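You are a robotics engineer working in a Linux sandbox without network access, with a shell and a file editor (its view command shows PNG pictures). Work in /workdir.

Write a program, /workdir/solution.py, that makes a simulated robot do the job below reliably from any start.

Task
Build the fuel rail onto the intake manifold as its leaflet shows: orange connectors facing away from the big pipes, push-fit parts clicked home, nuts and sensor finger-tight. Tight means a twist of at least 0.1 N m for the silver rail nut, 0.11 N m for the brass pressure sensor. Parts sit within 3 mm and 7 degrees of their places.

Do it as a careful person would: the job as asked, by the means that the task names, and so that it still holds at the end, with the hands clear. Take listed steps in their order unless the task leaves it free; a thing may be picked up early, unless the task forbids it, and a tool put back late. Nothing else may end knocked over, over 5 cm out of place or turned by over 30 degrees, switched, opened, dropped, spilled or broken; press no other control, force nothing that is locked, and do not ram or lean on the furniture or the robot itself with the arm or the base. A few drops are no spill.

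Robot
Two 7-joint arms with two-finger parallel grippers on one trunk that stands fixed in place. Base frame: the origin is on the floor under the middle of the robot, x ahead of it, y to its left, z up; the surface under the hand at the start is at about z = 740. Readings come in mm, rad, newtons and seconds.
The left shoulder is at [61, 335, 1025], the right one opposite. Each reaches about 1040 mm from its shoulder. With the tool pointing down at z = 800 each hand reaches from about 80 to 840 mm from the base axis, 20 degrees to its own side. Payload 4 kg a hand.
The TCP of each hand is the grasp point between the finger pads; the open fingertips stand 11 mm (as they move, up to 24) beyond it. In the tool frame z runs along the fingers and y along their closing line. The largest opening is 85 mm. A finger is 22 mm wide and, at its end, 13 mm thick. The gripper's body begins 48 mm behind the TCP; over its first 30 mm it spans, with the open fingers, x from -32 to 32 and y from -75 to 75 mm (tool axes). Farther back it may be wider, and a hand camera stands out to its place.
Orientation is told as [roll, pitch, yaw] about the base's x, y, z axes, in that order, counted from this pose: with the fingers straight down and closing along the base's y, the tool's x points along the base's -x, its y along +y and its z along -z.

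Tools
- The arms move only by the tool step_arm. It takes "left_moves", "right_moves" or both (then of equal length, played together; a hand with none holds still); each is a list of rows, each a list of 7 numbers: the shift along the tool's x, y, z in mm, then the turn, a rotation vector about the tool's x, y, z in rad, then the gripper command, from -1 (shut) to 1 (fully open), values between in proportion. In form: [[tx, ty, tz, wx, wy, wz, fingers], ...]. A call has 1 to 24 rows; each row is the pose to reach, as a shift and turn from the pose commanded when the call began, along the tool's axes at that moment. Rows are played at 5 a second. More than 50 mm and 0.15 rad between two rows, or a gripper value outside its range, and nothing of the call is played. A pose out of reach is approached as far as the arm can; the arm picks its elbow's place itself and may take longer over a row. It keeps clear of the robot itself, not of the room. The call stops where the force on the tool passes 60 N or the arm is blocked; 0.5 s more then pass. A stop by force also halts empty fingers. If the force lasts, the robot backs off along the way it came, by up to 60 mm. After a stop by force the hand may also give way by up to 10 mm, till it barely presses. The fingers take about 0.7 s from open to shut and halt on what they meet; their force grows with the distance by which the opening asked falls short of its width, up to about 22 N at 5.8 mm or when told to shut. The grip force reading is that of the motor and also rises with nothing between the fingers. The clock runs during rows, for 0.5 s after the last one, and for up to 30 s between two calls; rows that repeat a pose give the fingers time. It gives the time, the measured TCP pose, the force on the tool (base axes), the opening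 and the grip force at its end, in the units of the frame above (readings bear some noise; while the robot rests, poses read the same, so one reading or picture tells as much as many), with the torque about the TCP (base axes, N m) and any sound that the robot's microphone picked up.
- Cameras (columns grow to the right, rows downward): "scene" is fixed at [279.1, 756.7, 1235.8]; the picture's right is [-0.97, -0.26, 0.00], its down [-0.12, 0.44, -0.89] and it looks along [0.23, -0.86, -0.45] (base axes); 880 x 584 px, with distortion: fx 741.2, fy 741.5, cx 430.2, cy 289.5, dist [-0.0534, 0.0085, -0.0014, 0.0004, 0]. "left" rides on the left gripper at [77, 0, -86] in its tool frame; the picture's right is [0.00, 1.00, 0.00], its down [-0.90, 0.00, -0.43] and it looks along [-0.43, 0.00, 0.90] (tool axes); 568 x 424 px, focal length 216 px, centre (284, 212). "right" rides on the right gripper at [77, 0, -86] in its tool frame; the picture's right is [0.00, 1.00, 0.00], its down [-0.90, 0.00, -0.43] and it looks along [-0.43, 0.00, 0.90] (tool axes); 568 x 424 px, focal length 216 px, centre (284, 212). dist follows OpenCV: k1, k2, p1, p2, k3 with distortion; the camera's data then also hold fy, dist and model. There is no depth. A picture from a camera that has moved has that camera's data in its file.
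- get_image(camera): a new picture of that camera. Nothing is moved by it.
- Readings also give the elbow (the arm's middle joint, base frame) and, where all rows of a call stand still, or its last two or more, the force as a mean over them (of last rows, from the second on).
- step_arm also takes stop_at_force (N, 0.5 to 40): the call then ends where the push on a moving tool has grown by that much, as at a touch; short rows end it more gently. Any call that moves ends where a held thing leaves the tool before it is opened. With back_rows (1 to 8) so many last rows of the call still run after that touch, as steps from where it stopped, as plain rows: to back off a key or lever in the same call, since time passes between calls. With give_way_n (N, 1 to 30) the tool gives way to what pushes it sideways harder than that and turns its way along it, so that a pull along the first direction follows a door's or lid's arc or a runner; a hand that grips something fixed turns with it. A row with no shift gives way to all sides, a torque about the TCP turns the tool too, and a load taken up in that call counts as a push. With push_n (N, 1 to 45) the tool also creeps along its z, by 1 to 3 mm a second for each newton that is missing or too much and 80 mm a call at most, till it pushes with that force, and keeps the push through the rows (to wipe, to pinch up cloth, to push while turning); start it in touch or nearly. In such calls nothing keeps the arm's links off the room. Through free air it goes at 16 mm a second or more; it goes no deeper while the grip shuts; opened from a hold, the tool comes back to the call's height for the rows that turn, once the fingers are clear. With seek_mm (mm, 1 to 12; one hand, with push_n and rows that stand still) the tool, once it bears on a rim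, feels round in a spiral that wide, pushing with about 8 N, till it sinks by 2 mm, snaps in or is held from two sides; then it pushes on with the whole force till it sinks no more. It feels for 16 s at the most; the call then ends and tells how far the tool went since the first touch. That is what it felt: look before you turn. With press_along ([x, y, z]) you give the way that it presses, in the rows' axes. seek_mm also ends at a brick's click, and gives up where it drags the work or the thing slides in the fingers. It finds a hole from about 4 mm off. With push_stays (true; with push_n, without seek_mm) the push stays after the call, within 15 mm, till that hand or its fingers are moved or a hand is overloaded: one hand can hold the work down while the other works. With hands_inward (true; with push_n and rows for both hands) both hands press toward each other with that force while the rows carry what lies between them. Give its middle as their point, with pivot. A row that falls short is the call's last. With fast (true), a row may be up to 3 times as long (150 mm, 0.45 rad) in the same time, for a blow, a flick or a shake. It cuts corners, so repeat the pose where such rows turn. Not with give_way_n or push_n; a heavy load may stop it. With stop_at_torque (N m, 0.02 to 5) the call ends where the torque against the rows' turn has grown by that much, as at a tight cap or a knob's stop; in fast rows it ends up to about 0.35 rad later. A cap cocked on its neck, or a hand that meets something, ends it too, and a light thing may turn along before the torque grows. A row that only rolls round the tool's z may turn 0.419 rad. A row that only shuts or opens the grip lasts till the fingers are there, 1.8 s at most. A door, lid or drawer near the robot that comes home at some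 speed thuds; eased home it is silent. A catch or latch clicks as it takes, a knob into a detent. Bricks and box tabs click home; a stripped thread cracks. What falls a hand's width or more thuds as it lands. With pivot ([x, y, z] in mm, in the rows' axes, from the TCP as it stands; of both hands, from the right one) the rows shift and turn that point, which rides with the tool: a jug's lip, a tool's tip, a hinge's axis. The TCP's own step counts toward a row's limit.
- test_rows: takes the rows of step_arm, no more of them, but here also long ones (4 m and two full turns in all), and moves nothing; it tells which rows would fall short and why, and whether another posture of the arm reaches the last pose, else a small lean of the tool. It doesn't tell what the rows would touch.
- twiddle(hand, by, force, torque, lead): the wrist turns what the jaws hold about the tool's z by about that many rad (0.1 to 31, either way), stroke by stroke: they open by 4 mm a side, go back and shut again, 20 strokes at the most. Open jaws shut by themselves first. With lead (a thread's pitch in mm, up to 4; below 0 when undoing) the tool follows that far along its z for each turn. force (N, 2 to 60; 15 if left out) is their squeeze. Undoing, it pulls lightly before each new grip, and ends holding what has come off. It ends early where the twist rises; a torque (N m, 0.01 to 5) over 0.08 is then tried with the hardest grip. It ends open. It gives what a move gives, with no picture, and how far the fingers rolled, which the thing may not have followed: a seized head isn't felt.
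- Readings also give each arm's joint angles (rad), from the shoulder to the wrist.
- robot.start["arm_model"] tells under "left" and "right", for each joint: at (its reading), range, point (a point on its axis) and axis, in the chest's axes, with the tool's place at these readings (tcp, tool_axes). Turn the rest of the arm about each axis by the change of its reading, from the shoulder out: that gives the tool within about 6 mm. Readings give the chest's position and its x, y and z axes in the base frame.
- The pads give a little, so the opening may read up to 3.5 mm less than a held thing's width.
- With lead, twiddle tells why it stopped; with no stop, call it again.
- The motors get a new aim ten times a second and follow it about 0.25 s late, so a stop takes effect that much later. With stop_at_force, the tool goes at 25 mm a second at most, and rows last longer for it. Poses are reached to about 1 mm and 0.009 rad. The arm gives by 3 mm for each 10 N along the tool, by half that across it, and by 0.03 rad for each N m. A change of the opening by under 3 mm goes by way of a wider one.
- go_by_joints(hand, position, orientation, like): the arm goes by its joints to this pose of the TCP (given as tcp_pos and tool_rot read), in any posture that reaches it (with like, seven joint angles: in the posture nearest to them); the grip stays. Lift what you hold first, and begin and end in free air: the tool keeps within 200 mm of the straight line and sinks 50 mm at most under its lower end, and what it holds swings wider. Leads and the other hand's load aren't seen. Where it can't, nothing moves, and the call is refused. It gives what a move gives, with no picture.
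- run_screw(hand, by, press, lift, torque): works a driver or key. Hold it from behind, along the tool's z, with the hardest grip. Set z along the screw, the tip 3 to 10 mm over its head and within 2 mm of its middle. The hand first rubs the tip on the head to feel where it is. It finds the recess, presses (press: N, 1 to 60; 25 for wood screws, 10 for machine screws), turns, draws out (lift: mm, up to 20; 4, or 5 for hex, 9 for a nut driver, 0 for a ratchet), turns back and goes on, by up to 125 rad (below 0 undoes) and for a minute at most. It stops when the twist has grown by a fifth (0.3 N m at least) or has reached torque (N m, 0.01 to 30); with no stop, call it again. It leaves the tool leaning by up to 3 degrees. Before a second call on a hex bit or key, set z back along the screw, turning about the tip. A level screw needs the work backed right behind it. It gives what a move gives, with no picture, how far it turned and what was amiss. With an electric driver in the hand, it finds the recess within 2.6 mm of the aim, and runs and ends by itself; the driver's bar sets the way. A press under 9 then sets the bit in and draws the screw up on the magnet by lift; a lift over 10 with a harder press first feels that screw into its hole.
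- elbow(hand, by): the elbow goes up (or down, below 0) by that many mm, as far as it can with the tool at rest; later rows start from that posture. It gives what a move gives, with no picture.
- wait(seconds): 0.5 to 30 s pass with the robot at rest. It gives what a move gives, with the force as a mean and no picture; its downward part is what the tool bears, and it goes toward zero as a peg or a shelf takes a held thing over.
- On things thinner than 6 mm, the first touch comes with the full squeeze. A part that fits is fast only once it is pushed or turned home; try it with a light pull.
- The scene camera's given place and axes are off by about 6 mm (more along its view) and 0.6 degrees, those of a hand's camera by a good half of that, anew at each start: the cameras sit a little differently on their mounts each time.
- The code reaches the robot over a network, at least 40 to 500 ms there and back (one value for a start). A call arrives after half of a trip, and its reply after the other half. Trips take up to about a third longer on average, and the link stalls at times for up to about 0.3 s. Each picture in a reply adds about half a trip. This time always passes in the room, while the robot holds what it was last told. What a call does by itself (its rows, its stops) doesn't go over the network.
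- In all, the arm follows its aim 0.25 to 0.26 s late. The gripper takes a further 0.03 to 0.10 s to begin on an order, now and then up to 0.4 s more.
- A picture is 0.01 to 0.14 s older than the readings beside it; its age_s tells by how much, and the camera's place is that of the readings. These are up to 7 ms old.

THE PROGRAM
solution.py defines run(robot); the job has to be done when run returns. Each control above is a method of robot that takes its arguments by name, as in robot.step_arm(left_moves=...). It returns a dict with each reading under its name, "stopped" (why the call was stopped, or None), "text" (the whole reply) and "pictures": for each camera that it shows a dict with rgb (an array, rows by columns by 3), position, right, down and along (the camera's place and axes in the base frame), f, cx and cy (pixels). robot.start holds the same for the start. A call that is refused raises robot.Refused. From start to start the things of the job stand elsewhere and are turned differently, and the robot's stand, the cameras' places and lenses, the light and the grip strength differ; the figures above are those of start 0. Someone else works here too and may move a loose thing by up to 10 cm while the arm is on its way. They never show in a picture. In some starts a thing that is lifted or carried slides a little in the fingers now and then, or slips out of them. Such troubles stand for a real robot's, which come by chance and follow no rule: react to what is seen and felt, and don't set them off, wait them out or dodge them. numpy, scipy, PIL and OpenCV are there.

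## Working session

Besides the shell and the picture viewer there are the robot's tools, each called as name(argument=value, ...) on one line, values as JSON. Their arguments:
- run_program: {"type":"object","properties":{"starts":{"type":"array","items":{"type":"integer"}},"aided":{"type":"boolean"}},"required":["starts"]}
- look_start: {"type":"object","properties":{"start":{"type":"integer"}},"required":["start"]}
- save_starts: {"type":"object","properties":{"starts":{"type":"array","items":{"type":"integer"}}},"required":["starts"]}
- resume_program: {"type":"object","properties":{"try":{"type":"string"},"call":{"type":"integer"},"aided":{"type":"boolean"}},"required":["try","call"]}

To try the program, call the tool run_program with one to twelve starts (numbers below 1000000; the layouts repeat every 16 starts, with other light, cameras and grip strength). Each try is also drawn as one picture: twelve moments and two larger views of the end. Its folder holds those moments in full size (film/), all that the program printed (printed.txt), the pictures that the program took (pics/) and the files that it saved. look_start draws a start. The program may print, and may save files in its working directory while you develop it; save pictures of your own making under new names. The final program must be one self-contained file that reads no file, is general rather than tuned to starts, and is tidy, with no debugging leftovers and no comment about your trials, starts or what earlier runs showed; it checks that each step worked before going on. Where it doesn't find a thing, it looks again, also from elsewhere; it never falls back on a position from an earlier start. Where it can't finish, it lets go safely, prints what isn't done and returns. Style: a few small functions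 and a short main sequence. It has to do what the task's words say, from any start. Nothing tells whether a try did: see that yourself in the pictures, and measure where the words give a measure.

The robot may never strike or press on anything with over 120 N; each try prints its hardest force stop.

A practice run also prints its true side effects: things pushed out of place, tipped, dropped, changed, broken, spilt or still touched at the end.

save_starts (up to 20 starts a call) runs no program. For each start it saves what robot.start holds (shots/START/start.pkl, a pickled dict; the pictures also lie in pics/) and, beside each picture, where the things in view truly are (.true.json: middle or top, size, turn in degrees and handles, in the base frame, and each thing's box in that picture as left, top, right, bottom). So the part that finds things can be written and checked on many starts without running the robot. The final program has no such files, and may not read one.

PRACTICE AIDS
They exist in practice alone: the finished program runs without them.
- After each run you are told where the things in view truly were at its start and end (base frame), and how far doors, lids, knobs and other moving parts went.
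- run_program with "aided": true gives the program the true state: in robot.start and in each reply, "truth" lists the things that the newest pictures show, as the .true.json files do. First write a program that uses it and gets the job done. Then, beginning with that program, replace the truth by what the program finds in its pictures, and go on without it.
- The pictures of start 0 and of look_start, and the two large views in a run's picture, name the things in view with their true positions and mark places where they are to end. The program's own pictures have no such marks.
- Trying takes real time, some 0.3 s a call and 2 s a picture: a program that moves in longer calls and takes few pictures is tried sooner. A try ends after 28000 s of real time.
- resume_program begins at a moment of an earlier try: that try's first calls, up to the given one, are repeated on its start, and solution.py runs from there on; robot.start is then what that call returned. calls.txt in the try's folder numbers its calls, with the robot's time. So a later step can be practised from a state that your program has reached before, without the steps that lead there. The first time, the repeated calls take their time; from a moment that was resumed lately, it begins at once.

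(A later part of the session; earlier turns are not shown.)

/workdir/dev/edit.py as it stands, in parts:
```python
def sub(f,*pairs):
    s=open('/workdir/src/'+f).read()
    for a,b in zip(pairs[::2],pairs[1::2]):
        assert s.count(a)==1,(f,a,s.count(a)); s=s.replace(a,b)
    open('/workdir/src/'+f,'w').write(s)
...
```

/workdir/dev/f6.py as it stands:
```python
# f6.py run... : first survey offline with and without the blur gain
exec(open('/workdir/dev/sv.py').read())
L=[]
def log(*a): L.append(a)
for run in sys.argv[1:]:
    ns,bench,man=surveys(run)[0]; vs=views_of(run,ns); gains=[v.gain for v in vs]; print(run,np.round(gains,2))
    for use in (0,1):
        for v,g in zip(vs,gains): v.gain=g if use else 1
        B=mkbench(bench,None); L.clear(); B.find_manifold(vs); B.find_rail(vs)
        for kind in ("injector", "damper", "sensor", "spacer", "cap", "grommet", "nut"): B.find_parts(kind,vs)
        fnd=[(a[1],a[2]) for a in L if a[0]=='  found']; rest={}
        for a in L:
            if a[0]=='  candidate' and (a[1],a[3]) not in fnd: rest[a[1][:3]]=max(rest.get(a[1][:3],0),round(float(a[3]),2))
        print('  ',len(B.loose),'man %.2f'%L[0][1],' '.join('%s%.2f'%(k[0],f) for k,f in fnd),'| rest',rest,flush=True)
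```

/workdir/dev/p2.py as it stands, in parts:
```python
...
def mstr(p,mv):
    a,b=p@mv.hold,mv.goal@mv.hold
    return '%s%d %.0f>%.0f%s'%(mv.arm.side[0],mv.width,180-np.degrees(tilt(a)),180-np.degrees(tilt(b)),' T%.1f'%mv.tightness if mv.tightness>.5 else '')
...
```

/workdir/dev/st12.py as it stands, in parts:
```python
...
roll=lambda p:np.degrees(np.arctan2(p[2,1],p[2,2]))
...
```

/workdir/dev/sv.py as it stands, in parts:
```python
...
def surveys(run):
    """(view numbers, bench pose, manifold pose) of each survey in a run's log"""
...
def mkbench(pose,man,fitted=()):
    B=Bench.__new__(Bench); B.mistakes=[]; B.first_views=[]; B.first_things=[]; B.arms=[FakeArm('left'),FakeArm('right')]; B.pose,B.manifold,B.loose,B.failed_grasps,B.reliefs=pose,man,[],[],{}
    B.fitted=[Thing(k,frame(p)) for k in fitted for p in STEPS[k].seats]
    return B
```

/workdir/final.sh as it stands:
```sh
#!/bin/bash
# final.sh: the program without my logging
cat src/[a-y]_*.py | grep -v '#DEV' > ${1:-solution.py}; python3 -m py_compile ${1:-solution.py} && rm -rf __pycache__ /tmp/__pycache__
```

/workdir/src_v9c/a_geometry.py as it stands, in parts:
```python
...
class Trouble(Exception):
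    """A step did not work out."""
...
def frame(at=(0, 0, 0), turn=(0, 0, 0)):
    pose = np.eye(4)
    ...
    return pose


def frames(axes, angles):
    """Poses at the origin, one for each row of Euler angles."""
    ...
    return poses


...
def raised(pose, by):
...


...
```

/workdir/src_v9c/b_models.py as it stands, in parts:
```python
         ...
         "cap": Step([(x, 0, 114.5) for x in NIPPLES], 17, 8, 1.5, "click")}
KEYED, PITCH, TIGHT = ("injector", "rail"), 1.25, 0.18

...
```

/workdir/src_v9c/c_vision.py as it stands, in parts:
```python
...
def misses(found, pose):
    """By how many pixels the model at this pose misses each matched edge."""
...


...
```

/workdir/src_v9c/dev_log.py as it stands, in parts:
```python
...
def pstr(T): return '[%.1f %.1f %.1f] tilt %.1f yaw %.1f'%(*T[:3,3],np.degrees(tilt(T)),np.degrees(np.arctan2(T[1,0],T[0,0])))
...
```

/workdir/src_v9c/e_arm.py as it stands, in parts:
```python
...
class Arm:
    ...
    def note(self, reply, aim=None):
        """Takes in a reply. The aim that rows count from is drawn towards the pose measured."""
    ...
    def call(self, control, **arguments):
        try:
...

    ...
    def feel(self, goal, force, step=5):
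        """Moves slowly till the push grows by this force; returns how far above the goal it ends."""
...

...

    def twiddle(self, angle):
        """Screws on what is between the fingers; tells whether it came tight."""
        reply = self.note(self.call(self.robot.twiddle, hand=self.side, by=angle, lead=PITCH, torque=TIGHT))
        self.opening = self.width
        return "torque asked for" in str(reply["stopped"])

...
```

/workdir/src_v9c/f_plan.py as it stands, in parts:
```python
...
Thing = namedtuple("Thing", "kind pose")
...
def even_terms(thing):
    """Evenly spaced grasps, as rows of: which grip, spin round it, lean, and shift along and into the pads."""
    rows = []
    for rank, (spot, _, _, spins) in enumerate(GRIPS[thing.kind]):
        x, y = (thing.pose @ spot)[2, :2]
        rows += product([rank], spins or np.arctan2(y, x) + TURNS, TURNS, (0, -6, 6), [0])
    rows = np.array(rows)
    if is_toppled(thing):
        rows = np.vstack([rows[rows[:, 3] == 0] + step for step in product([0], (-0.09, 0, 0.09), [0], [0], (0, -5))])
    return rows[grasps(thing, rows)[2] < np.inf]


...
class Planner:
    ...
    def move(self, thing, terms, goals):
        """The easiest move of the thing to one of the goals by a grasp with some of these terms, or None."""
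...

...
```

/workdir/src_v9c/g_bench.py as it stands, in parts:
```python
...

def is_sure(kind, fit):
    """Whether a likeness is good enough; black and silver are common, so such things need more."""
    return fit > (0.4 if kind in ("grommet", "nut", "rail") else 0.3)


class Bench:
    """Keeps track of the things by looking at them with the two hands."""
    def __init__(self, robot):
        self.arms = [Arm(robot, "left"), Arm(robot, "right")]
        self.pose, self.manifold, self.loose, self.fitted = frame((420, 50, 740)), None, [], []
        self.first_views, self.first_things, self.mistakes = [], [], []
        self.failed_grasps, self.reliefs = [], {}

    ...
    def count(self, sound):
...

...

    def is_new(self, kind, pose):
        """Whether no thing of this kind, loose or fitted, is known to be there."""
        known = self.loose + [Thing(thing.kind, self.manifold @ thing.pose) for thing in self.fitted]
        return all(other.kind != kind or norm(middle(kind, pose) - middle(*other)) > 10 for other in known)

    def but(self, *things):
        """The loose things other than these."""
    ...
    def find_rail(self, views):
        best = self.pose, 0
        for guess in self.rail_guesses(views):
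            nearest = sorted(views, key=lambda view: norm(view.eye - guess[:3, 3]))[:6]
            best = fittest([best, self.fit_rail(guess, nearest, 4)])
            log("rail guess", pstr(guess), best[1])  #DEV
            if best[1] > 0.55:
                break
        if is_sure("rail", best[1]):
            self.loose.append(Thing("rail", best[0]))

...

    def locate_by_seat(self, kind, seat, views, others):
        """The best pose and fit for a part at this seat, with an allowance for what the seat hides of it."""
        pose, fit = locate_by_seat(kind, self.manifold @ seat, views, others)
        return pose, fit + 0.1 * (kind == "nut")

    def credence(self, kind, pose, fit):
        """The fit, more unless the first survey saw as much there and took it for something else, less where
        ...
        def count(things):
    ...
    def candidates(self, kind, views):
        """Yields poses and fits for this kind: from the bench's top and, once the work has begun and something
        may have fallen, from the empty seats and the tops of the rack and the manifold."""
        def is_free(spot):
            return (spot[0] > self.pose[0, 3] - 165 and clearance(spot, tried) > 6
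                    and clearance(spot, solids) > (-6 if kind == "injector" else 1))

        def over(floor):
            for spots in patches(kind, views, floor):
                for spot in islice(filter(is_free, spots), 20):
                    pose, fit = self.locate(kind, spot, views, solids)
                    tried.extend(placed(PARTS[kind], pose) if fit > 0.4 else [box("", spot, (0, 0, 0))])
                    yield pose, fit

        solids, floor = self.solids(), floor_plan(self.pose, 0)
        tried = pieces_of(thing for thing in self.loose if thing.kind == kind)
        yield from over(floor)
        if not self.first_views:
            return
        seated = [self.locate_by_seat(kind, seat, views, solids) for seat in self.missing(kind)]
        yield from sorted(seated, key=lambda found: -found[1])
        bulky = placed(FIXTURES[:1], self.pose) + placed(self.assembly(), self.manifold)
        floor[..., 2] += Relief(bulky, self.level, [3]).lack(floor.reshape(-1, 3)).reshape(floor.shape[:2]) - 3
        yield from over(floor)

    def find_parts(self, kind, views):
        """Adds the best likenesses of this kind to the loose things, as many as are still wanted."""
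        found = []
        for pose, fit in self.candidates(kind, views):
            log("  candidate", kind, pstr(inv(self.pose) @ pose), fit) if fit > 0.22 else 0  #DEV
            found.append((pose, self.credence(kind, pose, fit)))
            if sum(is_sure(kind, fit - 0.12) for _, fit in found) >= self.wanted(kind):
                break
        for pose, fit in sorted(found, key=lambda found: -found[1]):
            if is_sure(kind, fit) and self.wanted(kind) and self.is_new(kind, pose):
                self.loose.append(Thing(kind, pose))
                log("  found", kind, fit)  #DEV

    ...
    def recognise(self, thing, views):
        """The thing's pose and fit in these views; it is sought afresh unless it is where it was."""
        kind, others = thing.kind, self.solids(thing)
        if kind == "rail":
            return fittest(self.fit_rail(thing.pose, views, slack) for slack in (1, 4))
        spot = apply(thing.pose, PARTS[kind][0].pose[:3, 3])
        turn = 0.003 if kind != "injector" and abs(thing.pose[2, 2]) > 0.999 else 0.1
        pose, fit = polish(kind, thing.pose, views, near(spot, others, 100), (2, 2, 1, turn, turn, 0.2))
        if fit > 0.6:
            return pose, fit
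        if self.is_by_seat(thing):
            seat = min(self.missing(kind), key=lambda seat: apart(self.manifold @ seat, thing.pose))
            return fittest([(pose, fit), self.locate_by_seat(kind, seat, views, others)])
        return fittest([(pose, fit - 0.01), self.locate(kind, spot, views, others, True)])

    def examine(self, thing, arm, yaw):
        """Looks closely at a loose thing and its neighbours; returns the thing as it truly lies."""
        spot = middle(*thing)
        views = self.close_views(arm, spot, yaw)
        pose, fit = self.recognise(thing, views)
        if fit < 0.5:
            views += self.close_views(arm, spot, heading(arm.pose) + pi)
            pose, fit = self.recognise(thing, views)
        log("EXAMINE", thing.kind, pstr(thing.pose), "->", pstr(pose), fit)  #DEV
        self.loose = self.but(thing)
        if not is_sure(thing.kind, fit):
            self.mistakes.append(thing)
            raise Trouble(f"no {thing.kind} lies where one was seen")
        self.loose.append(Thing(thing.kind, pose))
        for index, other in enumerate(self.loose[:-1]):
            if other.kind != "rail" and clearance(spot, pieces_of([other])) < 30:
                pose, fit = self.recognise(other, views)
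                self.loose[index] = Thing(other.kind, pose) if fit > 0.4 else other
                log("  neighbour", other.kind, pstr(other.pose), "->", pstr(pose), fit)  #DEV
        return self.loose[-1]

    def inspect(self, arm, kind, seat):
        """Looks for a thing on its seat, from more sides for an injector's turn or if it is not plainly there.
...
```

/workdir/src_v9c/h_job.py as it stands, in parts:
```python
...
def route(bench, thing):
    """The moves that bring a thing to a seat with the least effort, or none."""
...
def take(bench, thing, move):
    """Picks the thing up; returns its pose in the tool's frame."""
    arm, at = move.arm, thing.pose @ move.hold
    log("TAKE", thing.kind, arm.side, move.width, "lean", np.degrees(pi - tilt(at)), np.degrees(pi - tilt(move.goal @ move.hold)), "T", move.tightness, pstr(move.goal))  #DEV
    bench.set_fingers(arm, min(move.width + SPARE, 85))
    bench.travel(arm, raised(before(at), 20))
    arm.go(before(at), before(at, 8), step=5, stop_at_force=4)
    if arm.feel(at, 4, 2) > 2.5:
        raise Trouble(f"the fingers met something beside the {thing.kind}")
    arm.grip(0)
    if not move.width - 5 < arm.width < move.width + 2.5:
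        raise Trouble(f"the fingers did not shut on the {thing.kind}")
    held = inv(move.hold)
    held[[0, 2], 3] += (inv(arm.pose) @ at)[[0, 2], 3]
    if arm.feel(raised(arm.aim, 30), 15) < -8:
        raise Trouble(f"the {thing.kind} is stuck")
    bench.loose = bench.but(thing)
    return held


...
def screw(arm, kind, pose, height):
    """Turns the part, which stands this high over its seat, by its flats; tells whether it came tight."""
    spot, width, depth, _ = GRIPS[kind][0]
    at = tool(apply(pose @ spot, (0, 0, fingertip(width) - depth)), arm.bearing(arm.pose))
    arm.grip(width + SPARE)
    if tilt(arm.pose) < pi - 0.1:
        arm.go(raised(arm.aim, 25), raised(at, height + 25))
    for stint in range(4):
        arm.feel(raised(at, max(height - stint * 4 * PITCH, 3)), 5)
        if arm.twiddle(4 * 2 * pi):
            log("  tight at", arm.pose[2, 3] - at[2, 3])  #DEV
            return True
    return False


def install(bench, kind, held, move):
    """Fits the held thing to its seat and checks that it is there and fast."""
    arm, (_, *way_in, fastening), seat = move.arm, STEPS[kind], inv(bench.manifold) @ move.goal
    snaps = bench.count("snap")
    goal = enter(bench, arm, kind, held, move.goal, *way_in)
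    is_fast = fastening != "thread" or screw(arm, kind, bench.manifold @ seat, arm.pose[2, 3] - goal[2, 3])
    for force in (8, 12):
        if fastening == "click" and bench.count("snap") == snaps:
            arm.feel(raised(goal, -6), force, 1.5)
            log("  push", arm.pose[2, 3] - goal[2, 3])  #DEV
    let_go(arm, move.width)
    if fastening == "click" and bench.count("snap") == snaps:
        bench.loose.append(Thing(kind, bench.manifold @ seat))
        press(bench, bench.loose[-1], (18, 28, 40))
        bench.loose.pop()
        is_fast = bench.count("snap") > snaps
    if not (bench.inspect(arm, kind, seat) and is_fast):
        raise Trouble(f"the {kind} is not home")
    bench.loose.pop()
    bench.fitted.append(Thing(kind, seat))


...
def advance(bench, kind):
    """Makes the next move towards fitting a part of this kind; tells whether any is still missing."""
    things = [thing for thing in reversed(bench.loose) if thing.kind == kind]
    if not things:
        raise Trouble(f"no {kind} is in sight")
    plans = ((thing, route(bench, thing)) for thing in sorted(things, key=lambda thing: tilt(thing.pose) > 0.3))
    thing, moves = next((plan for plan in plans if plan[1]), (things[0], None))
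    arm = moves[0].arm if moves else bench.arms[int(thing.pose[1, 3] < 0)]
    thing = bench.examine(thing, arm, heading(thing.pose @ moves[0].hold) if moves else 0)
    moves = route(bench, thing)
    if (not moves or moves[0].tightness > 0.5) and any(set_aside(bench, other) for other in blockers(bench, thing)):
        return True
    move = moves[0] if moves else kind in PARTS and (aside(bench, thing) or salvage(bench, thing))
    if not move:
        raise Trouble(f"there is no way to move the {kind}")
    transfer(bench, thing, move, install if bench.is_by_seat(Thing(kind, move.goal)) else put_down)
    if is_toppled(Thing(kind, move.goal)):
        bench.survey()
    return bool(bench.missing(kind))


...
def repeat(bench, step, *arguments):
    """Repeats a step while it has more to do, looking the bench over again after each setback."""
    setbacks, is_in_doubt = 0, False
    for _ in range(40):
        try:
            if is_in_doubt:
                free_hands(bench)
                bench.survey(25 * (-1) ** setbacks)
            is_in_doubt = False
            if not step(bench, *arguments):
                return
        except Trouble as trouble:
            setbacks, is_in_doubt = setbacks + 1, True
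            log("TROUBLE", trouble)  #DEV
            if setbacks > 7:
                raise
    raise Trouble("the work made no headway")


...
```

```bash
cd /workdir && cat > /tmp/e1.py <<'EOF'
exec(open('dev/edit.py').read())
# screwing
sub('b_models.py','KEYED, PITCH, TIGHT = ("injector", "rail"), 1.25, 0.18',
 '''KEYED, PITCH = ("injector", "rail"), 1.25
# For each stint of screwing: how high over the seated part's grip the pads stay at least, and the twist asked.
STINTS = ((3, 0.18), (3, 0.18), (2, 0.18), (1, 0.18), (0.5, 0.16), (0.5, 0.14), (0.5, 0.125))''')
sub('e_arm.py','''    def twiddle(self, angle):
        """Screws on what is between the fingers; tells whether it came tight."""
        reply = self.note(self.call(self.robot.twiddle, hand=self.side, by=angle, lead=PITCH, torque=TIGHT))''',
'''    def twiddle(self, angle, torque):
        """Screws on what is between the fingers; tells whether it came tight."""
        reply = self.note(self.call(self.robot.twiddle, hand=self.side, by=angle, lead=PITCH, torque=torque))''')
sub('h_job.py','''    for stint in range(4):
        arm.feel(raised(at, max(height - stint * 4 * PITCH, 3)), 5)
        if arm.twiddle(4 * 2 * pi):''','''    for stint, (least, torque) in enumerate(STINTS):
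        arm.feel(raised(at, max(height - stint * 4 * PITCH, least)), 5)
        if arm.twiddle(4 * 2 * pi, torque):''')
sub('h_job.py','''    if not (bench.inspect(arm, kind, seat) and is_fast):
        raise Trouble(f"the {kind} is not home")
''','''    if not bench.inspect(arm, kind, seat) or fastening == "click" and not is_fast:
        raise Trouble(f"the {kind} is not home")
    if not is_fast:
        print(f"Not done: a {kind} is down on its seat, but was not felt to come tight.")
''')
# leniency
sub('g_bench.py','''def is_sure(kind, fit):
    """Whether a likeness is good enough; black and silver are common, so such things need more."""
    return fit > (0.4 if kind in ("grommet", "nut", "rail") else 0.3)


''','')
sub('g_bench.py','self.first_views, self.first_things, self.mistakes = [], [], []','self.first_views, self.first_things, self.mistakes, self.misses = [], [], [], []')
sub('g_bench.py','''    def is_new(self, kind, pose):''','''    def is_sure(self, kind, fit):
        """Whether a likeness is good enough. Black and silver are common, so such things need more; less
        will do for a kind that has been sought in vain."""
        return fit + 0.04 * min(self.misses.count(kind), 3) > (0.4 if kind in ("grommet", "nut", "rail") else 0.3)

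    def is_new(self, kind, pose):''')
s=open('src/g_bench.py').read()
s=s.replace('if is_sure(','if self.is_sure(').replace('sum(is_sure(','sum(self.is_sure(').replace('not is_sure(','not self.is_sure(')
open('src/g_bench.py','w').write(s)
sub('g_bench.py','''    def locate_by_seat(self, kind, seat, views, others):
        """The best pose and fit for a part at this seat, with an allowance for what the seat hides of it."""
        pose, fit = locate_by_seat(kind, self.manifold @ seat, views, others)
        return pose, fit + 0.1 * (kind == "nut")

''','')
sub('g_bench.py','[self.locate_by_seat(kind, seat, views, solids) for seat','[locate_by_seat(kind, self.manifold @ seat, views, solids) for seat')
sub('g_bench.py','self.locate_by_seat(kind, seat, views, others)])','locate_by_seat(kind, self.manifold @ seat, views, others)])')
sub('h_job.py','''    if not things:
        raise Trouble(f"no {kind} is in sight")''','''    if not things:
        bench.misses.append(kind)
        raise Trouble(f"no {kind} is in sight")''')
sub('h_job.py','''    if not move.width - 5 < arm.width < move.width + 2.5:
        raise''','''    if not move.width - 5 < arm.width < move.width + 2.5:
        bench.loose = bench.but(thing)
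        bench.mistakes.append(thing)
        raise''')
sub('f_plan.py','''        rows = np.vstack([rows[rows[:, 3] == 0] + step for step in product([0], (-0.09, 0, 0.09), [0], [0], (0, -5))])''',
'''        on_tube = rows[(rows[:, 0] == 0) & (rows[:, 3] == 0)]
        rows = np.vstack([on_tube + step for step in product([0], (-0.09, 0, 0.09), [0], [0], (0, -5))])''')
EOF
python3 /tmp/e1.py; sed -i 's/B.mistakes=\[\];/B.mistakes=[]; B.misses=[];/' dev/sv.py; grep -n "is_sure" src/*.py; grep -n "mistakes" dev/p2.py dev/*.py | head; cat > dev/st13.py <<'EOF'
exec(open('/workdir/dev/st12.py').read().split("if __name__")[0])
S=surveys('030_start91'); ns,pose,man=S[-1]
for at,r,yaw in [((242,-45,23),-0.63,-pi/2),((239,-41,10),pi/2,-pi/2+0.04),((230,-45,23),-0.63,-pi/2),((242,-45,23),-0.63,pi/2)]:
    B=mkbench(pose,man,('spacer','grommet','injector')); p=pose@frame(at)@frames('ZX',[(yaw,r)])[0]
    th=Thing('rail',p); B.loose=[th]; t0=time.time(); rt=route(B,th); out=[]
    for m in rt: out.append(mstr(p,m)+' -> '+pstr(inv(B.pose)@m.goal).split(' tilt')[0]+' roll %.0f yaw %.0f'%(roll(m.goal),np.degrees(np.arctan2(m.goal[1,0],m.goal[0,0])))); p=m.goal
    print(at,r,yaw,out or 'NONE','%.0fs'%(time.time()-t0),flush=True)
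EOF
(python3 dev/st13.py > /tmp/a.txt 2>&1 &) ; timeout 400 python3 dev/st12.py 5 6 7 9 10 11 14 15 16 17 18 25 27; cat /tmp/a.txt
```

```text
src/g_bench.py:46:    def is_sure(self, kind, fit):
src/g_bench.py:187:        if self.is_sure("rail", best[1]):
src/g_bench.py:241:            if sum(self.is_sure(kind, fit - 0.12) for _, fit in found) >= self.wanted(kind):
src/g_bench.py:244:            if self.is_sure(kind, fit) and self.wanted(kind) and self.is_new(kind, pose):
src/g_bench.py:288:        if not self.is_sure(thing.kind, fit):
dev/sv.py:19:    B=Bench.__new__(Bench); B.mistakes=[]; B.misses=[]; B.first_views=[]; B.first_things=[]; B.arms=[FakeArm('left'),FakeArm('right')]; B.pose,B.manifold,B.loose,B.failed_grasps,B.reliefs=pose,man,[],[],{}
5 [385. 150.] [175.8 1.7 33.4] tilt 5.1 yaw -80.6 roll 3 ['l20 4>2 -> [71.1 3.1 100.0] roll 0 yaw -90'] 3s
6 [385.  -0.] [163.6 23.9 52.9] tilt 86.8 yaw 27.5 roll 87 ['r20 52>37 -> [-6.0 45.0 52.0] roll 0 yaw -90'] 1s
7 [485. 100.] [222.9 30.7 13.4] tilt 100.6 yaw 78.0 roll 101 NONE 6s
9 [435.  50.] [143.9 -31.8 64.6] tilt 104.8 yaw -21.4 roll 105 ['r20 44>40 -> [242.0 -60.0 24.4] roll 23 yaw 90'] 1s
10 [435.  50.] [142.4 -42.2 44.6] tilt 16.3 yaw -33.8 roll 16 ['l20 0>16 -> [119.5 3.4 101.1] roll 0 yaw 83'] 3s
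11 [385. 100.] [149.5 -34.3 72.1] tilt 173.6 yaw -33.7 roll 180 ['l20 31>4 -> [230.0 -30.0 28.8] roll -154 yaw 90', 'l20 30>47 -> [242.0 -60.0 43.5] roll -77 yaw -90'] 1s
14 [385. 100.] [140.4 -84.3 37.0] tilt 103.5 yaw -83.2 roll 104 NONE 13s
15 [385. 100.] [170.0 -82.6 20.1] tilt 124.8 yaw -90.9 roll 125 NONE 5s
16 [435.  49.] [175.5 -2.7 33.7] tilt 157.7 yaw -86.0 roll -158 ['l20 5>2 -> [230.0 0.0 28.8] roll -154 yaw 90', 'l20 35>42 -> [242.0 0.0 43.5] roll -77 yaw -90'] 1s
17 [435.  49.] [230.4 -0.2 28.1] tilt 155.4 yaw 89.7 roll -155 ['l20 35>43 -> [242.0 0.0 43.5] roll -77 yaw -90'] 1s
18 [435.  49.] [227.4 -1.2 22.8] tilt 35.6 yaw -89.6 roll -36 ['r20 18>47 T1.5 -> [-6.0 45.0 52.0] roll 0 yaw -90'] 1s
25 [385. -50.] [57.1 26.1 37.5] tilt 103.5 yaw -92.1 roll 103 ['l20 30>17 -> [230.0 0.0 16.7] roll 90 yaw -90', 'r20 30>37 -> [5.5 45.0 54.4] roll 23 yaw 90'] 3s
27 [435.  -0.] [168.3 7.5 66.8] tilt 116.9 yaw -141.0 roll 117 ['l20 32>30 -> [-60.0 0.0 16.7] roll 90 yaw -90', 'l20 15>52 -> [5.5 45.0 54.4] roll 23 yaw 90'] 2s
(242, -45, 23) -0.63 -1.5707963267948966 ['l20 25>25 -> [-60.0 -60.0 24.1] roll -36 yaw -90', 'r20 5>31 -> [-6.0 45.0 52.0] roll 0 yaw -90'] 2s
(239, -41, 10) 1.5707963267948966 -1.5307963267948965 NONE 2s
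(230, -45, 23) -0.63 -1.5707963267948966 ['l20 5>41 T1.5 -> [230.0 0.0 22.0] roll 0 yaw -90'] 1s
(242, -45, 23) -0.63 1.5707963267948966 ['l20 25>11 -> [-6.0 45.0 52.0] roll 0 yaw -90'] 1s
```

```bash
cd /workdir && cat > /tmp/e2.py <<'EOF'
exec(open('dev/edit.py').read())
sub('h_job.py','''            if setbacks > 7:
                raise
''','''            if setbacks > 7:
                raise
            print(f"Setback: {trouble}. Looking again.")
''')
EOF
python3 /tmp/e2.py; ./final.sh /tmp/final.py; awk 'length>120{print FILENAME": "FNR": "length}' /tmp/final.py; python3 -m pyflakes /tmp/final.py 2>&1 | head; grep -n "log(\|pstr\|DEV" /tmp/final.py; cat src/a_geometry.py src/c_vision.py
```

```text
python3.13: No module named pyflakes
457:        light, seen = np.log(sample(view.toned.mean(2), pixels) + 10), sample(view.clear, pixels)
"""Builds the fuel rail onto the intake manifold, as its leaflet shows.

Lengths are in mm, angles in rad, and a pose is a 4 x 4 matrix in the base frame. Every thing is a
list of rods and boxes, which serves to find it in the hand cameras and to keep the hands off it.
"""
from collections import namedtuple
from contextlib import suppress
from functools import cache
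from itertools import islice, product

import cv2
import numpy as np
from numpy import pi
from numpy.linalg import inv, norm
from scipy.optimize import least_squares
from scipy.spatial.transform import Rotation


class Trouble(Exception):
    """A step did not work out."""


class OutOfReach(Trouble):
    """An arm fell short of its goal."""


# ---------------------------------------------------------------- poses and solids

Piece = namedtuple("Piece", "pose half is_round bore colour has_edges", defaults=[True])


def frame(at=(0, 0, 0), turn=(0, 0, 0)):
    pose = np.eye(4)
    pose[:3, :3], pose[:3, 3] = Rotation.from_rotvec(turn).as_matrix(), at
    return pose


def frames(axes, angles):
    """Poses at the origin, one for each row of Euler angles."""
    poses = np.tile(np.eye(4), (len(angles), 1, 1))
    poses[:, :3, :3] = Rotation.from_euler(axes, angles).as_matrix()
    return poses


def apply(pose, points):
    return np.asarray(points, float) @ pose[:3, :3].T + pose[:3, 3]


def raised(pose, by):
    return frame((0, 0, by)) @ pose


def rotvec(pose):
    return Rotation.from_matrix(pose[:3, :3]).as_rotvec()


def apart(first, second):
    return norm(first[:3, 3] - second[:3, 3])


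def tilt(pose):
    return np.arccos(np.clip(pose[..., 2, 2], -1, 1))


def wrap(angle):
    return (angle + pi) % (2 * pi) - pi


def rod(colour, radius, low, high, x=0, y=0, bore=0):
    half = np.array([radius, radius, (high - low) / 2])
    return Piece(frame((x, y, (low + high) / 2)), half, True, bore, colour)


def box(colour, at, size, turn=(0, 0, 0)):
    return Piece(frame(at, turn), np.array(size) / 2, False, 0, colour)


def block(x0, x1, y0, y1, top):
    return box("", ((x0 + x1) / 2, (y0 + y1) / 2, top / 2), (x1 - x0, y1 - y0, top))


def placed(model, pose):
    return [piece._replace(pose=pose @ piece.pose) for piece in model]


def distances(points, pieces):
    """How far each piece is from each point; below 0 where the point is inside."""
    poses, half, is_round = (np.array([piece[k] for piece in pieces]) for k in range(3))
    local = (np.reshape(points, (1, -1, 3)) - poses[:, None, :3, 3]) @ poses[:, :3, :3]
    x, y, z = (abs(local[..., k]) - half[:, k, None] for k in range(3))
    x[is_round], y[is_round] = np.hypot(local[is_round, :, 0], local[is_round, :, 1]) - half[is_round, :1], -1e3
    return np.sqrt(x.clip(0) ** 2 + y.clip(0) ** 2 + z.clip(0) ** 2) + np.maximum(np.maximum(x, y), z).clip(None, 0)


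def near(points, pieces, reach):
    """The pieces within reach of any of the points."""
    return [piece for piece, gap in zip(pieces, distances(points, pieces).min(1)) if gap < reach] if pieces else []


def clearance(points, pieces):
    """The least distance between the points and the pieces, or 30 if it is more."""
    return distances(points, pieces).min(initial=30) if pieces else 30


def corners(piece):
    return apply(piece.pose, np.array(list(product((-1, 1), repeat=3))) * piece.half)


def crossing(starts, rays, piece):
    """At what multiples of the rays they enter and leave the piece."""
    start, ray, half = apply(inv(piece.pose), starts), rays @ piece.pose[:3, :3] + 1e-9, piece.half - 0.15
    ends = np.stack([(-half - start) / ray, (half - start) / ray])
    enter, leave = ends.min(0).max(-1), ends.max(0).min(-1)
    if piece.is_round:
        span = (ray[..., :2] ** 2).sum(-1)
        nearest = -(start * ray)[..., :2].sum(-1) / span
        chord = np.sqrt((nearest ** 2 - ((start[..., :2] ** 2).sum(-1) - half[0] ** 2) / span).clip(0))
        enter, leave = np.maximum(enter, nearest - chord), np.minimum(leave, nearest + chord)
    return enter, leave


def hidden(points, eye, pieces):
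    """Which points have a piece between them and the eye."""
    hit = np.zeros(len(points), bool)
    for piece in pieces:
        enter, leave = crossing(points, eye - points, piece)
        hit |= np.maximum(enter, 0) < np.minimum(leave, 1)
    return hit


class Relief:
    """How high the solids stand over each mm of the bench, once grown by each of some margins."""

    def __init__(self, solids, level, margins):
        self.corner, self.size = np.array([50, -700]), np.array([900, 1400])
        heights = np.zeros(self.size, np.float32)
        for piece in solids:
            cells = (corners(piece)[:, :2] - self.corner).round().astype(int).clip(0, self.size - 1)
            (x0, y0), (x1, y1) = cells.min(0), cells.max(0)
            feet = np.mgrid[x0:x1 + 1, y0:y1 + 1, :1].reshape(3, -1).T + (*self.corner, 0)
            enter, leave = crossing(feet, np.array([0, 0, 1]), piece)
            patch = heights[x0:x1 + 1, y0:y1 + 1]
            patch[:] = np.maximum(patch, (leave * (enter < leave)).reshape(patch.shape))
        discs = (np.uint8(np.hypot(*np.mgrid[-r:r + 1, -r:r + 1]) < r + 0.4) for r in margins)
        grown = [cv2.dilate(heights, disc).ravel() + r for disc, r in zip(discs, margins)]
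        self.heights = np.maximum(grown, np.float32(level + 0.7))

    def lack(self, points):
        """For each margin, how far each point would have to rise to keep it."""
        x, y = ((points[:, k] - (self.corner[k] - 0.5)).astype(int) for k in (0, 1))
        return self.heights.take(x * self.size[1] + y, 1, mode="clip") - points[:, 2]


def skin(pieces, gap):
    """Points all over the pieces, about `gap` apart; each with its normal and its piece's number."""
    def spread(low, high):
        return np.linspace(low, high, int((high - low) / gap) + 2)

    found = []
    for number, piece in enumerate(pieces):
        x, y, z = piece.half
        if piece.is_round:
            circles = [(x, h, 0) for h in spread(-z, z)]
            circles += [(r, s * z, s) for r in spread(piece.bore, x)[:-1] for s in (-1, 1)]
            faces = [(r * np.cos(a), r * np.sin(a), h, np.cos(a) * (not s), np.sin(a) * (not s), s)
                     for r, h, s in circles for a in spread(-pi * r, pi * r)[1:] / max(r, 1)]
        else:
            faces = [(*point, *(np.eye(3)[k] * np.sign(point[k])))
                     for point in product(spread(-x, x), spread(-y, y), spread(-z, z))
                     for k in range(3) if abs(point[k]) == piece.half[k]]
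        faces = np.array(faces)
        found.append(np.c_[apply(piece.pose, faces[:, :3]), faces[:, 3:] @ piece.pose[:3, :3].T, [number] * len(faces)])
    found = np.vstack(found)
    return found[distances(found[:, :3], pieces).min(0) > -0.1]


def line(start, end):
    """Points along an edge, each with the edge's direction."""
    length = norm(end - start)
    count = int(np.clip(length / 2.3, 2, 40))
    points = start + np.outer((np.arange(count) + 0.5) / count, end - start)
    return np.c_[points, np.tile((end - start) / length, (count, 1))]


def ring(radius, height):
    angle = np.linspace(0, 2 * pi, int(np.clip(radius * 4, 4, 36)), endpoint=False)
    c, s = np.cos(angle), np.sin(angle)
    return np.c_[radius * c, radius * s, height + 0 * c, -s, c, 0 * c]


def outline(piece, eye):
    """The edges of a piece as they would show from the eye."""
    radius, _, half = piece.half
    if piece.is_round:
        x, y, _ = apply(inv(piece.pose), eye)
        edges = [ring(r, z) for r in (radius, piece.bore) if r for z in (-half, half)]
        for angle in np.arctan2(y, x) + np.arccos(min(1, radius / np.hypot(x, y))) * np.array([-1, 1]):
            top = np.array([radius * np.cos(angle), radius * np.sin(angle), half])
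            edges.append(line(top * [1, 1, -1], top))
    else:
        edges = [line(np.roll([-1, a, b], k) * piece.half, np.roll([1, a, b], k) * piece.half)
                 for k, a, b in product(range(3), (-1, 1), (-1, 1))]
    edges = np.vstack(edges)
    return np.c_[apply(piece.pose, edges[:, :3]), edges[:, 3:] @ piece.pose[:3, :3].T]


# ---------------------------------------------------------------- pictures and edges

class View:
    """A hand camera's picture with the place it was taken from."""

    def __init__(self, picture, mount, hand):
        self.told = frame(picture["position"])
        self.told[:3, :3] = np.transpose([picture[key] for key in ("right", "down", "along")])
        self.focal, self.centre = picture["f"], np.array([picture["cx"], picture["cy"]]) - 0.5
        self.rgb, self.hand = picture["rgb"], hand
        self.toned = 16 * np.sqrt(self.rgb.astype(np.float32))
        self.colours, self.gain = colour_shares(self.rgb), blur_gain(self.toned.mean(2))
        self.remount(mount)
        self.clear = np.zeros(self.rgb.shape[:2], np.uint8)
        self.clear[2:-50, 2:-2] = 1
        for piece in hand[:8]:
            pixels = self.project(corners(piece._replace(half=piece.half + 0.6)))
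            cv2.fillConvexPoly(self.clear, cv2.convexHull(pixels.round().astype(np.int32)), 0)

    def remount(self, mount):
        self.pose = self.told @ mount
        self.eye = self.pose[:3, 3]

    def project(self, points):
        local = (points - self.eye.astype(points.dtype)) @ self.pose[:3, :3].astype(points.dtype)
        return local[..., :2] / np.maximum(local[..., 2:], 5) * self.focal + self.centre.astype(points.dtype)


def blur_gain(grey):
    """By how much a soft lens has flattened the picture's edges."""
    fine, coarse = (np.percentile(np.hypot(*np.gradient(g)), 99) for g in (grey, cv2.GaussianBlur(grey, (0, 0), 2)))
    return np.clip(2.55 * coarse / (fine + 1e-6), 1, 1.4) ** 2


def colour_shares(rgb):
    """For each named colour, a picture of how well each pixel matches it, from 0 to 255."""
    pixels = rgb.astype(np.float32)
    red, green, blue = cv2.split(pixels)
    mat = pixels[(blue > 1.35 * red) & (blue > 1.12 * green) & (blue > 90)]
    if len(mat) > 2000:
        pixels *= np.float32([96, 122, 154] / np.median(mat, 0))
    hue, saturation, value = cv2.split(cv2.cvtColor(pixels, cv2.COLOR_RGB2HSV))
    value, shares = np.minimum(value, 255), {}
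    for name, (h0, h1, s0, s1, v0, v1) in COLOURS.items():
        off = [(abs((hue - (h0 + h1) / 2 + 180) % 360 - 180) - (h1 - h0) / 2) / 6,
               (s0 - saturation) / 0.08, (saturation - s1) / 0.08, (v0 - value) / 25, (value - v1) / 25]
        shares[name] = (255 * np.clip(1 - np.max(off, 0), 0, 1)).astype(np.uint8)
    return shares


def sample(image, pixels):
    """The image's values at a two-dimensional array of pixels; 0 outside it."""
    return cv2.remap(image, pixels.astype(np.float32), None, cv2.INTER_LINEAR)


def match(view, edges, reach):
    """For each model edge point, the picture's edge within reach: pixel, normal and strength."""
    pixel = view.project(edges[:, :3])
    along = view.project(edges[:, :3] + 0.1 * edges[:, 3:]) - pixel
    normal = along[:, ::-1] * [1, -1] / (norm(along, axis=1)[:, None] + 1e-9)
    steps = np.arange(-reach - 1, reach + 1.01, 0.5)
    profile = sample(view.toned, pixel[:, None] + steps[:, None] * normal[:, None])
    slope, steps = norm(profile[:, 2:] - profile[:, :-2], axis=2), steps[2:-2]
    left, middle, right = slope[:, :-2], slope[:, 1:-1], slope[:, 2:]
    peak = middle * (middle >= left) * (middle >= right)
    best = np.arange(len(pixel)), (np.sqrt(peak) * np.exp(-0.7 * (steps / reach) ** 2)).argmax(1)
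    offset = steps[best[1]] + 0.25 * np.clip(((right - left) / (2 * middle - left - right + 1e-6))[best], -1, 1)
    return pixel + offset[:, None] * normal, normal, np.clip((view.gain * peak[best] - 4) / 20, 0, 1)


def sightings(model, pose, views, reach, others=()):
    """Per view: the model's visible edge points, in its own frame, and their matches."""
    pieces, found = placed(model, pose), []
    for view in views:
        edges = np.vstack([outline(piece, view.eye) for piece in pieces if piece.has_edges])
        edges = edges[sample(view.clear, view.project(edges[None, :, :3]))[0] > 0]
        edges = edges[~hidden(edges[:, :3], view.eye, [*pieces, *others])]
        if len(edges) > 5:
            found.append((view, apply(inv(pose), edges[:, :3]), *match(view, edges, reach)))
    return found


def misses(found, pose):
    """By how many pixels the model at this pose misses each matched edge."""
    return np.concatenate([((view.project(apply(pose, points)) - pixel) * normal).sum(1)
                           for view, points, pixel, normal, _ in found])


def refine(model, pose, views, doubt, about=None, others=(), reaches=(4, 3, 2, 1.5)):
    """Fits a pose to the pictures' edges; returns it with the share of edges that agree.

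    `doubt` is how far it may be off, in shifts along and turns round the axes of the pose `about`."""
    def moved(x):
        return about @ frame(*np.reshape(x * doubt, (2, 3))) @ inv(about) @ pose

    x, about = np.zeros(6), pose if about is None else about
    for reach in reaches:
        found = sightings(model, moved(x), views, reach, others)
        if not found:
            return pose, 0
        strength, miss = np.concatenate([f[-1] for f in found]), misses(found, moved(x))
        slopes = np.transpose([misses(found, moved(x + e)) - miss for e in 1e-3 * np.eye(6)]) / 1e-3
        step = np.zeros(6)
        for _ in range(8):
            weighted = slopes.T * strength / (1 + ((miss + slopes @ step) / (0.3 * reach)) ** 2)
            step = -np.linalg.solve(weighted @ slopes + np.eye(6), weighted @ miss + x)
        x = x + step
    return moved(x), strength @ (abs(miss + slopes @ step) < 0.8) / (len(miss) + 8)


# ---------------------------------------------------------------- things known by their holes

def floor_plan(bench, height):
    """A grid of points over the work top, 1 mm apart, at this height."""
    x, y = np.mgrid[-170:300, -400:400]
    return np.float32(np.dstack([x, y, np.full(x.shape, height)]) + bench[:3, 3])


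def hole_map(views, plan, radius):
    """How much each point of the plan looks like a dark hole in a bright face."""
    total = count = 0
    for view in views:
        pixels = view.project(plan)
        light, seen = np.log(sample(view.toned.mean(2), pixels) + 10), sample(view.clear, pixels)
        for angle in np.arange(12) * pi / 6:
            outer, inner = (cv2.warpAffine(light, np.c_[np.eye(2), r * np.array([np.cos(angle), np.sin(angle)])],
                                           light.shape[::-1]) for r in (radius + 2, radius - 2))
            total = total + np.clip((outer - inner) / 0.15, -1, 1) * seen / 12
        count = count + seen
    return cv2.GaussianBlur(total / np.maximum(count, 1).astype(np.float32), (0, 0), 1)


def peaks(heat, plan, least):
    """The points of the plan where the heat peaks, hottest first."""
    tops = (heat == cv2.dilate(heat, np.ones((9, 9)))) & (heat > least)
    return plan[tops][np.argsort(-heat[tops])].astype(float)


def find_by_holes(groups, views, bench, height, slack=3, yaws=np.arange(-pi, pi, 0.008)):
    """The level pose that best explains groups of holes, each (height, radius, places); and its score."""
    plan = floor_plan(bench, height)
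    heats = [hole_map(views, floor_plan(bench, height + top), radius) for top, radius, _ in groups]
    turns = Rotation.from_euler("z", yaws[:, None]).as_matrix()[:, :2, :2]
    origins = np.vstack([peaks(heat, plan, 0.3)[:40, None, :2] - turns @ place
                         for heat, (_, _, places) in zip(heats, groups) for place in places])
    if not len(origins):
        return bench, 0
    score = np.mean([sample(cv2.dilate(heat, np.ones((slack, slack))) + 0.1 * heat,
                            (origins + turns @ place - plan[0, 0, :2])[..., ::-1])
                     for heat, (_, _, places) in zip(heats, groups) for place in places], 0)
    best = np.unravel_index(score.argmax(), score.shape)
    return frame((*origins[best], plan[0, 0, 2]), (0, 0, yaws[best[1]])), score[best]


def calibrate(views, bench):
    """From views of the rack: the camera's true seat on its mount, the bench's pose, and the share of the
    holes' edges that agree."""
    def settle(x):
        for view in views:
            view.remount(frame(x[:3], x[3:6]))
        return bench @ frame(x[6:9], (0, 0, x[9]))

    plan, found = floor_plan(bench, RACK_TOP), []
    for view in views:
        spots = peaks(hole_map([view], plan, 5.5), plan, 0.55)
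        for hole in np.array([(0, y, RACK_TOP) for y in RACK_HOLES]):
            gaps = norm(apply(bench, hole) - spots, axis=1)
            if gaps.min(initial=99) < 20:
                found.append((view, np.array([hole, hole]), view.project(spots[gaps.argmin()]), np.eye(2), np.ones(2)))
    x, doubt = np.zeros(10), np.array([4, 4, 6, 0.007, 0.007, 0.007, 20, 20, 3, 0.1])
    for scale, reach in ((5, 0), (1.5, 2.5), (0.7, 2), (0.7, 1.5), (0.7, 0)):
        if len(found) < 3:
            return np.eye(4), bench, 0
        strength = np.concatenate([f[-1] for f in found])
        x = least_squares(lambda x: np.r_[strength * scale * np.arctan(misses(found, settle(x)) / scale), x / doubt], x,
                          x_scale=doubt).x
        found = sightings(RACK, settle(x), views, reach) if reach else found
    return frame(x[:3], x[3:6]), settle(x), strength @ (abs(misses(found, settle(x))) < 0.8) / len(strength)
```

```bash
cd /workdir && cat > dev/lint.py <<'EOF'
import ast,sys,builtins,re
src=open(sys.argv[1]).read(); tree=ast.parse(src)
stored={n.id for n in ast.walk(tree) if isinstance(n,ast.Name) and isinstance(n.ctx,ast.Store)}|{n.name for n in ast.walk(tree) if isinstance(n,(ast.FunctionDef,ast.ClassDef))}|{n.arg for n in ast.walk(tree) if isinstance(n,ast.arg)}|{(a.asname or a.name) for n in ast.walk(tree) if isinstance(n,(ast.Import,ast.ImportFrom)) for a in n.names}|{n.name for n in ast.walk(tree) if isinstance(n,ast.ExceptHandler) and n.name}
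loaded={n.id for n in ast.walk(tree) if isinstance(n,ast.Name) and isinstance(n.ctx,ast.Load)}
attrs={n.attr for n in ast.walk(tree) if isinstance(n,ast.Attribute) and isinstance(n.ctx,ast.Load)}
print('undefined',loaded-stored-set(dir(builtins)))
print('unused',stored-loaded-attrs)
print('unused attrs',{n.attr for n in ast.walk(tree) if isinstance(n,ast.Attribute) and isinstance(n.ctx,ast.Store)}-attrs)
for f in ast.walk(tree):
    if isinstance(f,ast.FunctionDef):
        st={n.id for n in ast.walk(f) if isinstance(n,ast.Name) and isinstance(n.ctx,ast.Store)}|{a.arg for a in f.args.args}
        ld={n.id for n in ast.walk(f) if isinstance(n,ast.Name) and isinstance(n.ctx,ast.Load)}
        if st-ld-{'_','self'}: print(f.name,st-ld-{'_','self'})
print(len(src.splitlines()),'lines')
EOF
python3 dev/lint.py /tmp/final.py; time python3 dev/f6.py 030_start91 2>&1 | tail -5; ls runs/030_start91 | grep -v "^v" ; head -5 runs/030_start91/calls.txt | cut -c1-300; ls runs/030_start91/pics | head -4; df -h . | tail -1
```

```text
undefined set()
unused {'_', '__call__', 'run', '__init__'}
unused attrs set()
1729 lines
030_start91 [1.63 1.79 1.74 1.65 1.7  1.85 1.15 1.09 1.02 1.04 1.11 1.17]
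   16 man 0.68 i0.64 i0.60 i0.54 i0.32 d0.58 s0.31 s0.43 s0.41 c0.75 c0.70 g0.71 g0.70 g0.66 g0.59 n0.61 | rest {'inj': 0.64, 'sen': 0.31, 'spa': 0.39, 'nut': 0.39}
   17 man 0.71 i0.65 i0.62 i0.59 i0.34 d0.64 s0.33 s0.46 s0.44 c0.74 c0.72 g0.70 g0.70 g0.68 g0.61 n0.66 n0.47 | rest {'inj': 0.65, 'sen': 0.33, 'nut': 0.3}
calls.txt
film
film.png
joints.txt
log.txt
pics
printed.txt
solution.py
1 6.3 s step_arm
2 7.4 s step_arm
3 13.0 s step_arm
4 14.2 s step_arm
5 14.5 s get_image
000_left.json
000_left.png
000_right.json
000_right.png
/dev/vda        252G   16G   66G  20% /
real	1m58.006s
user	2m4.652s
sys	0m3.364s
```

```bash
cd /workdir && cp -r src src_v10 && ./final.sh && cp solution.py final_v10.py
```

```text
(no output)
```

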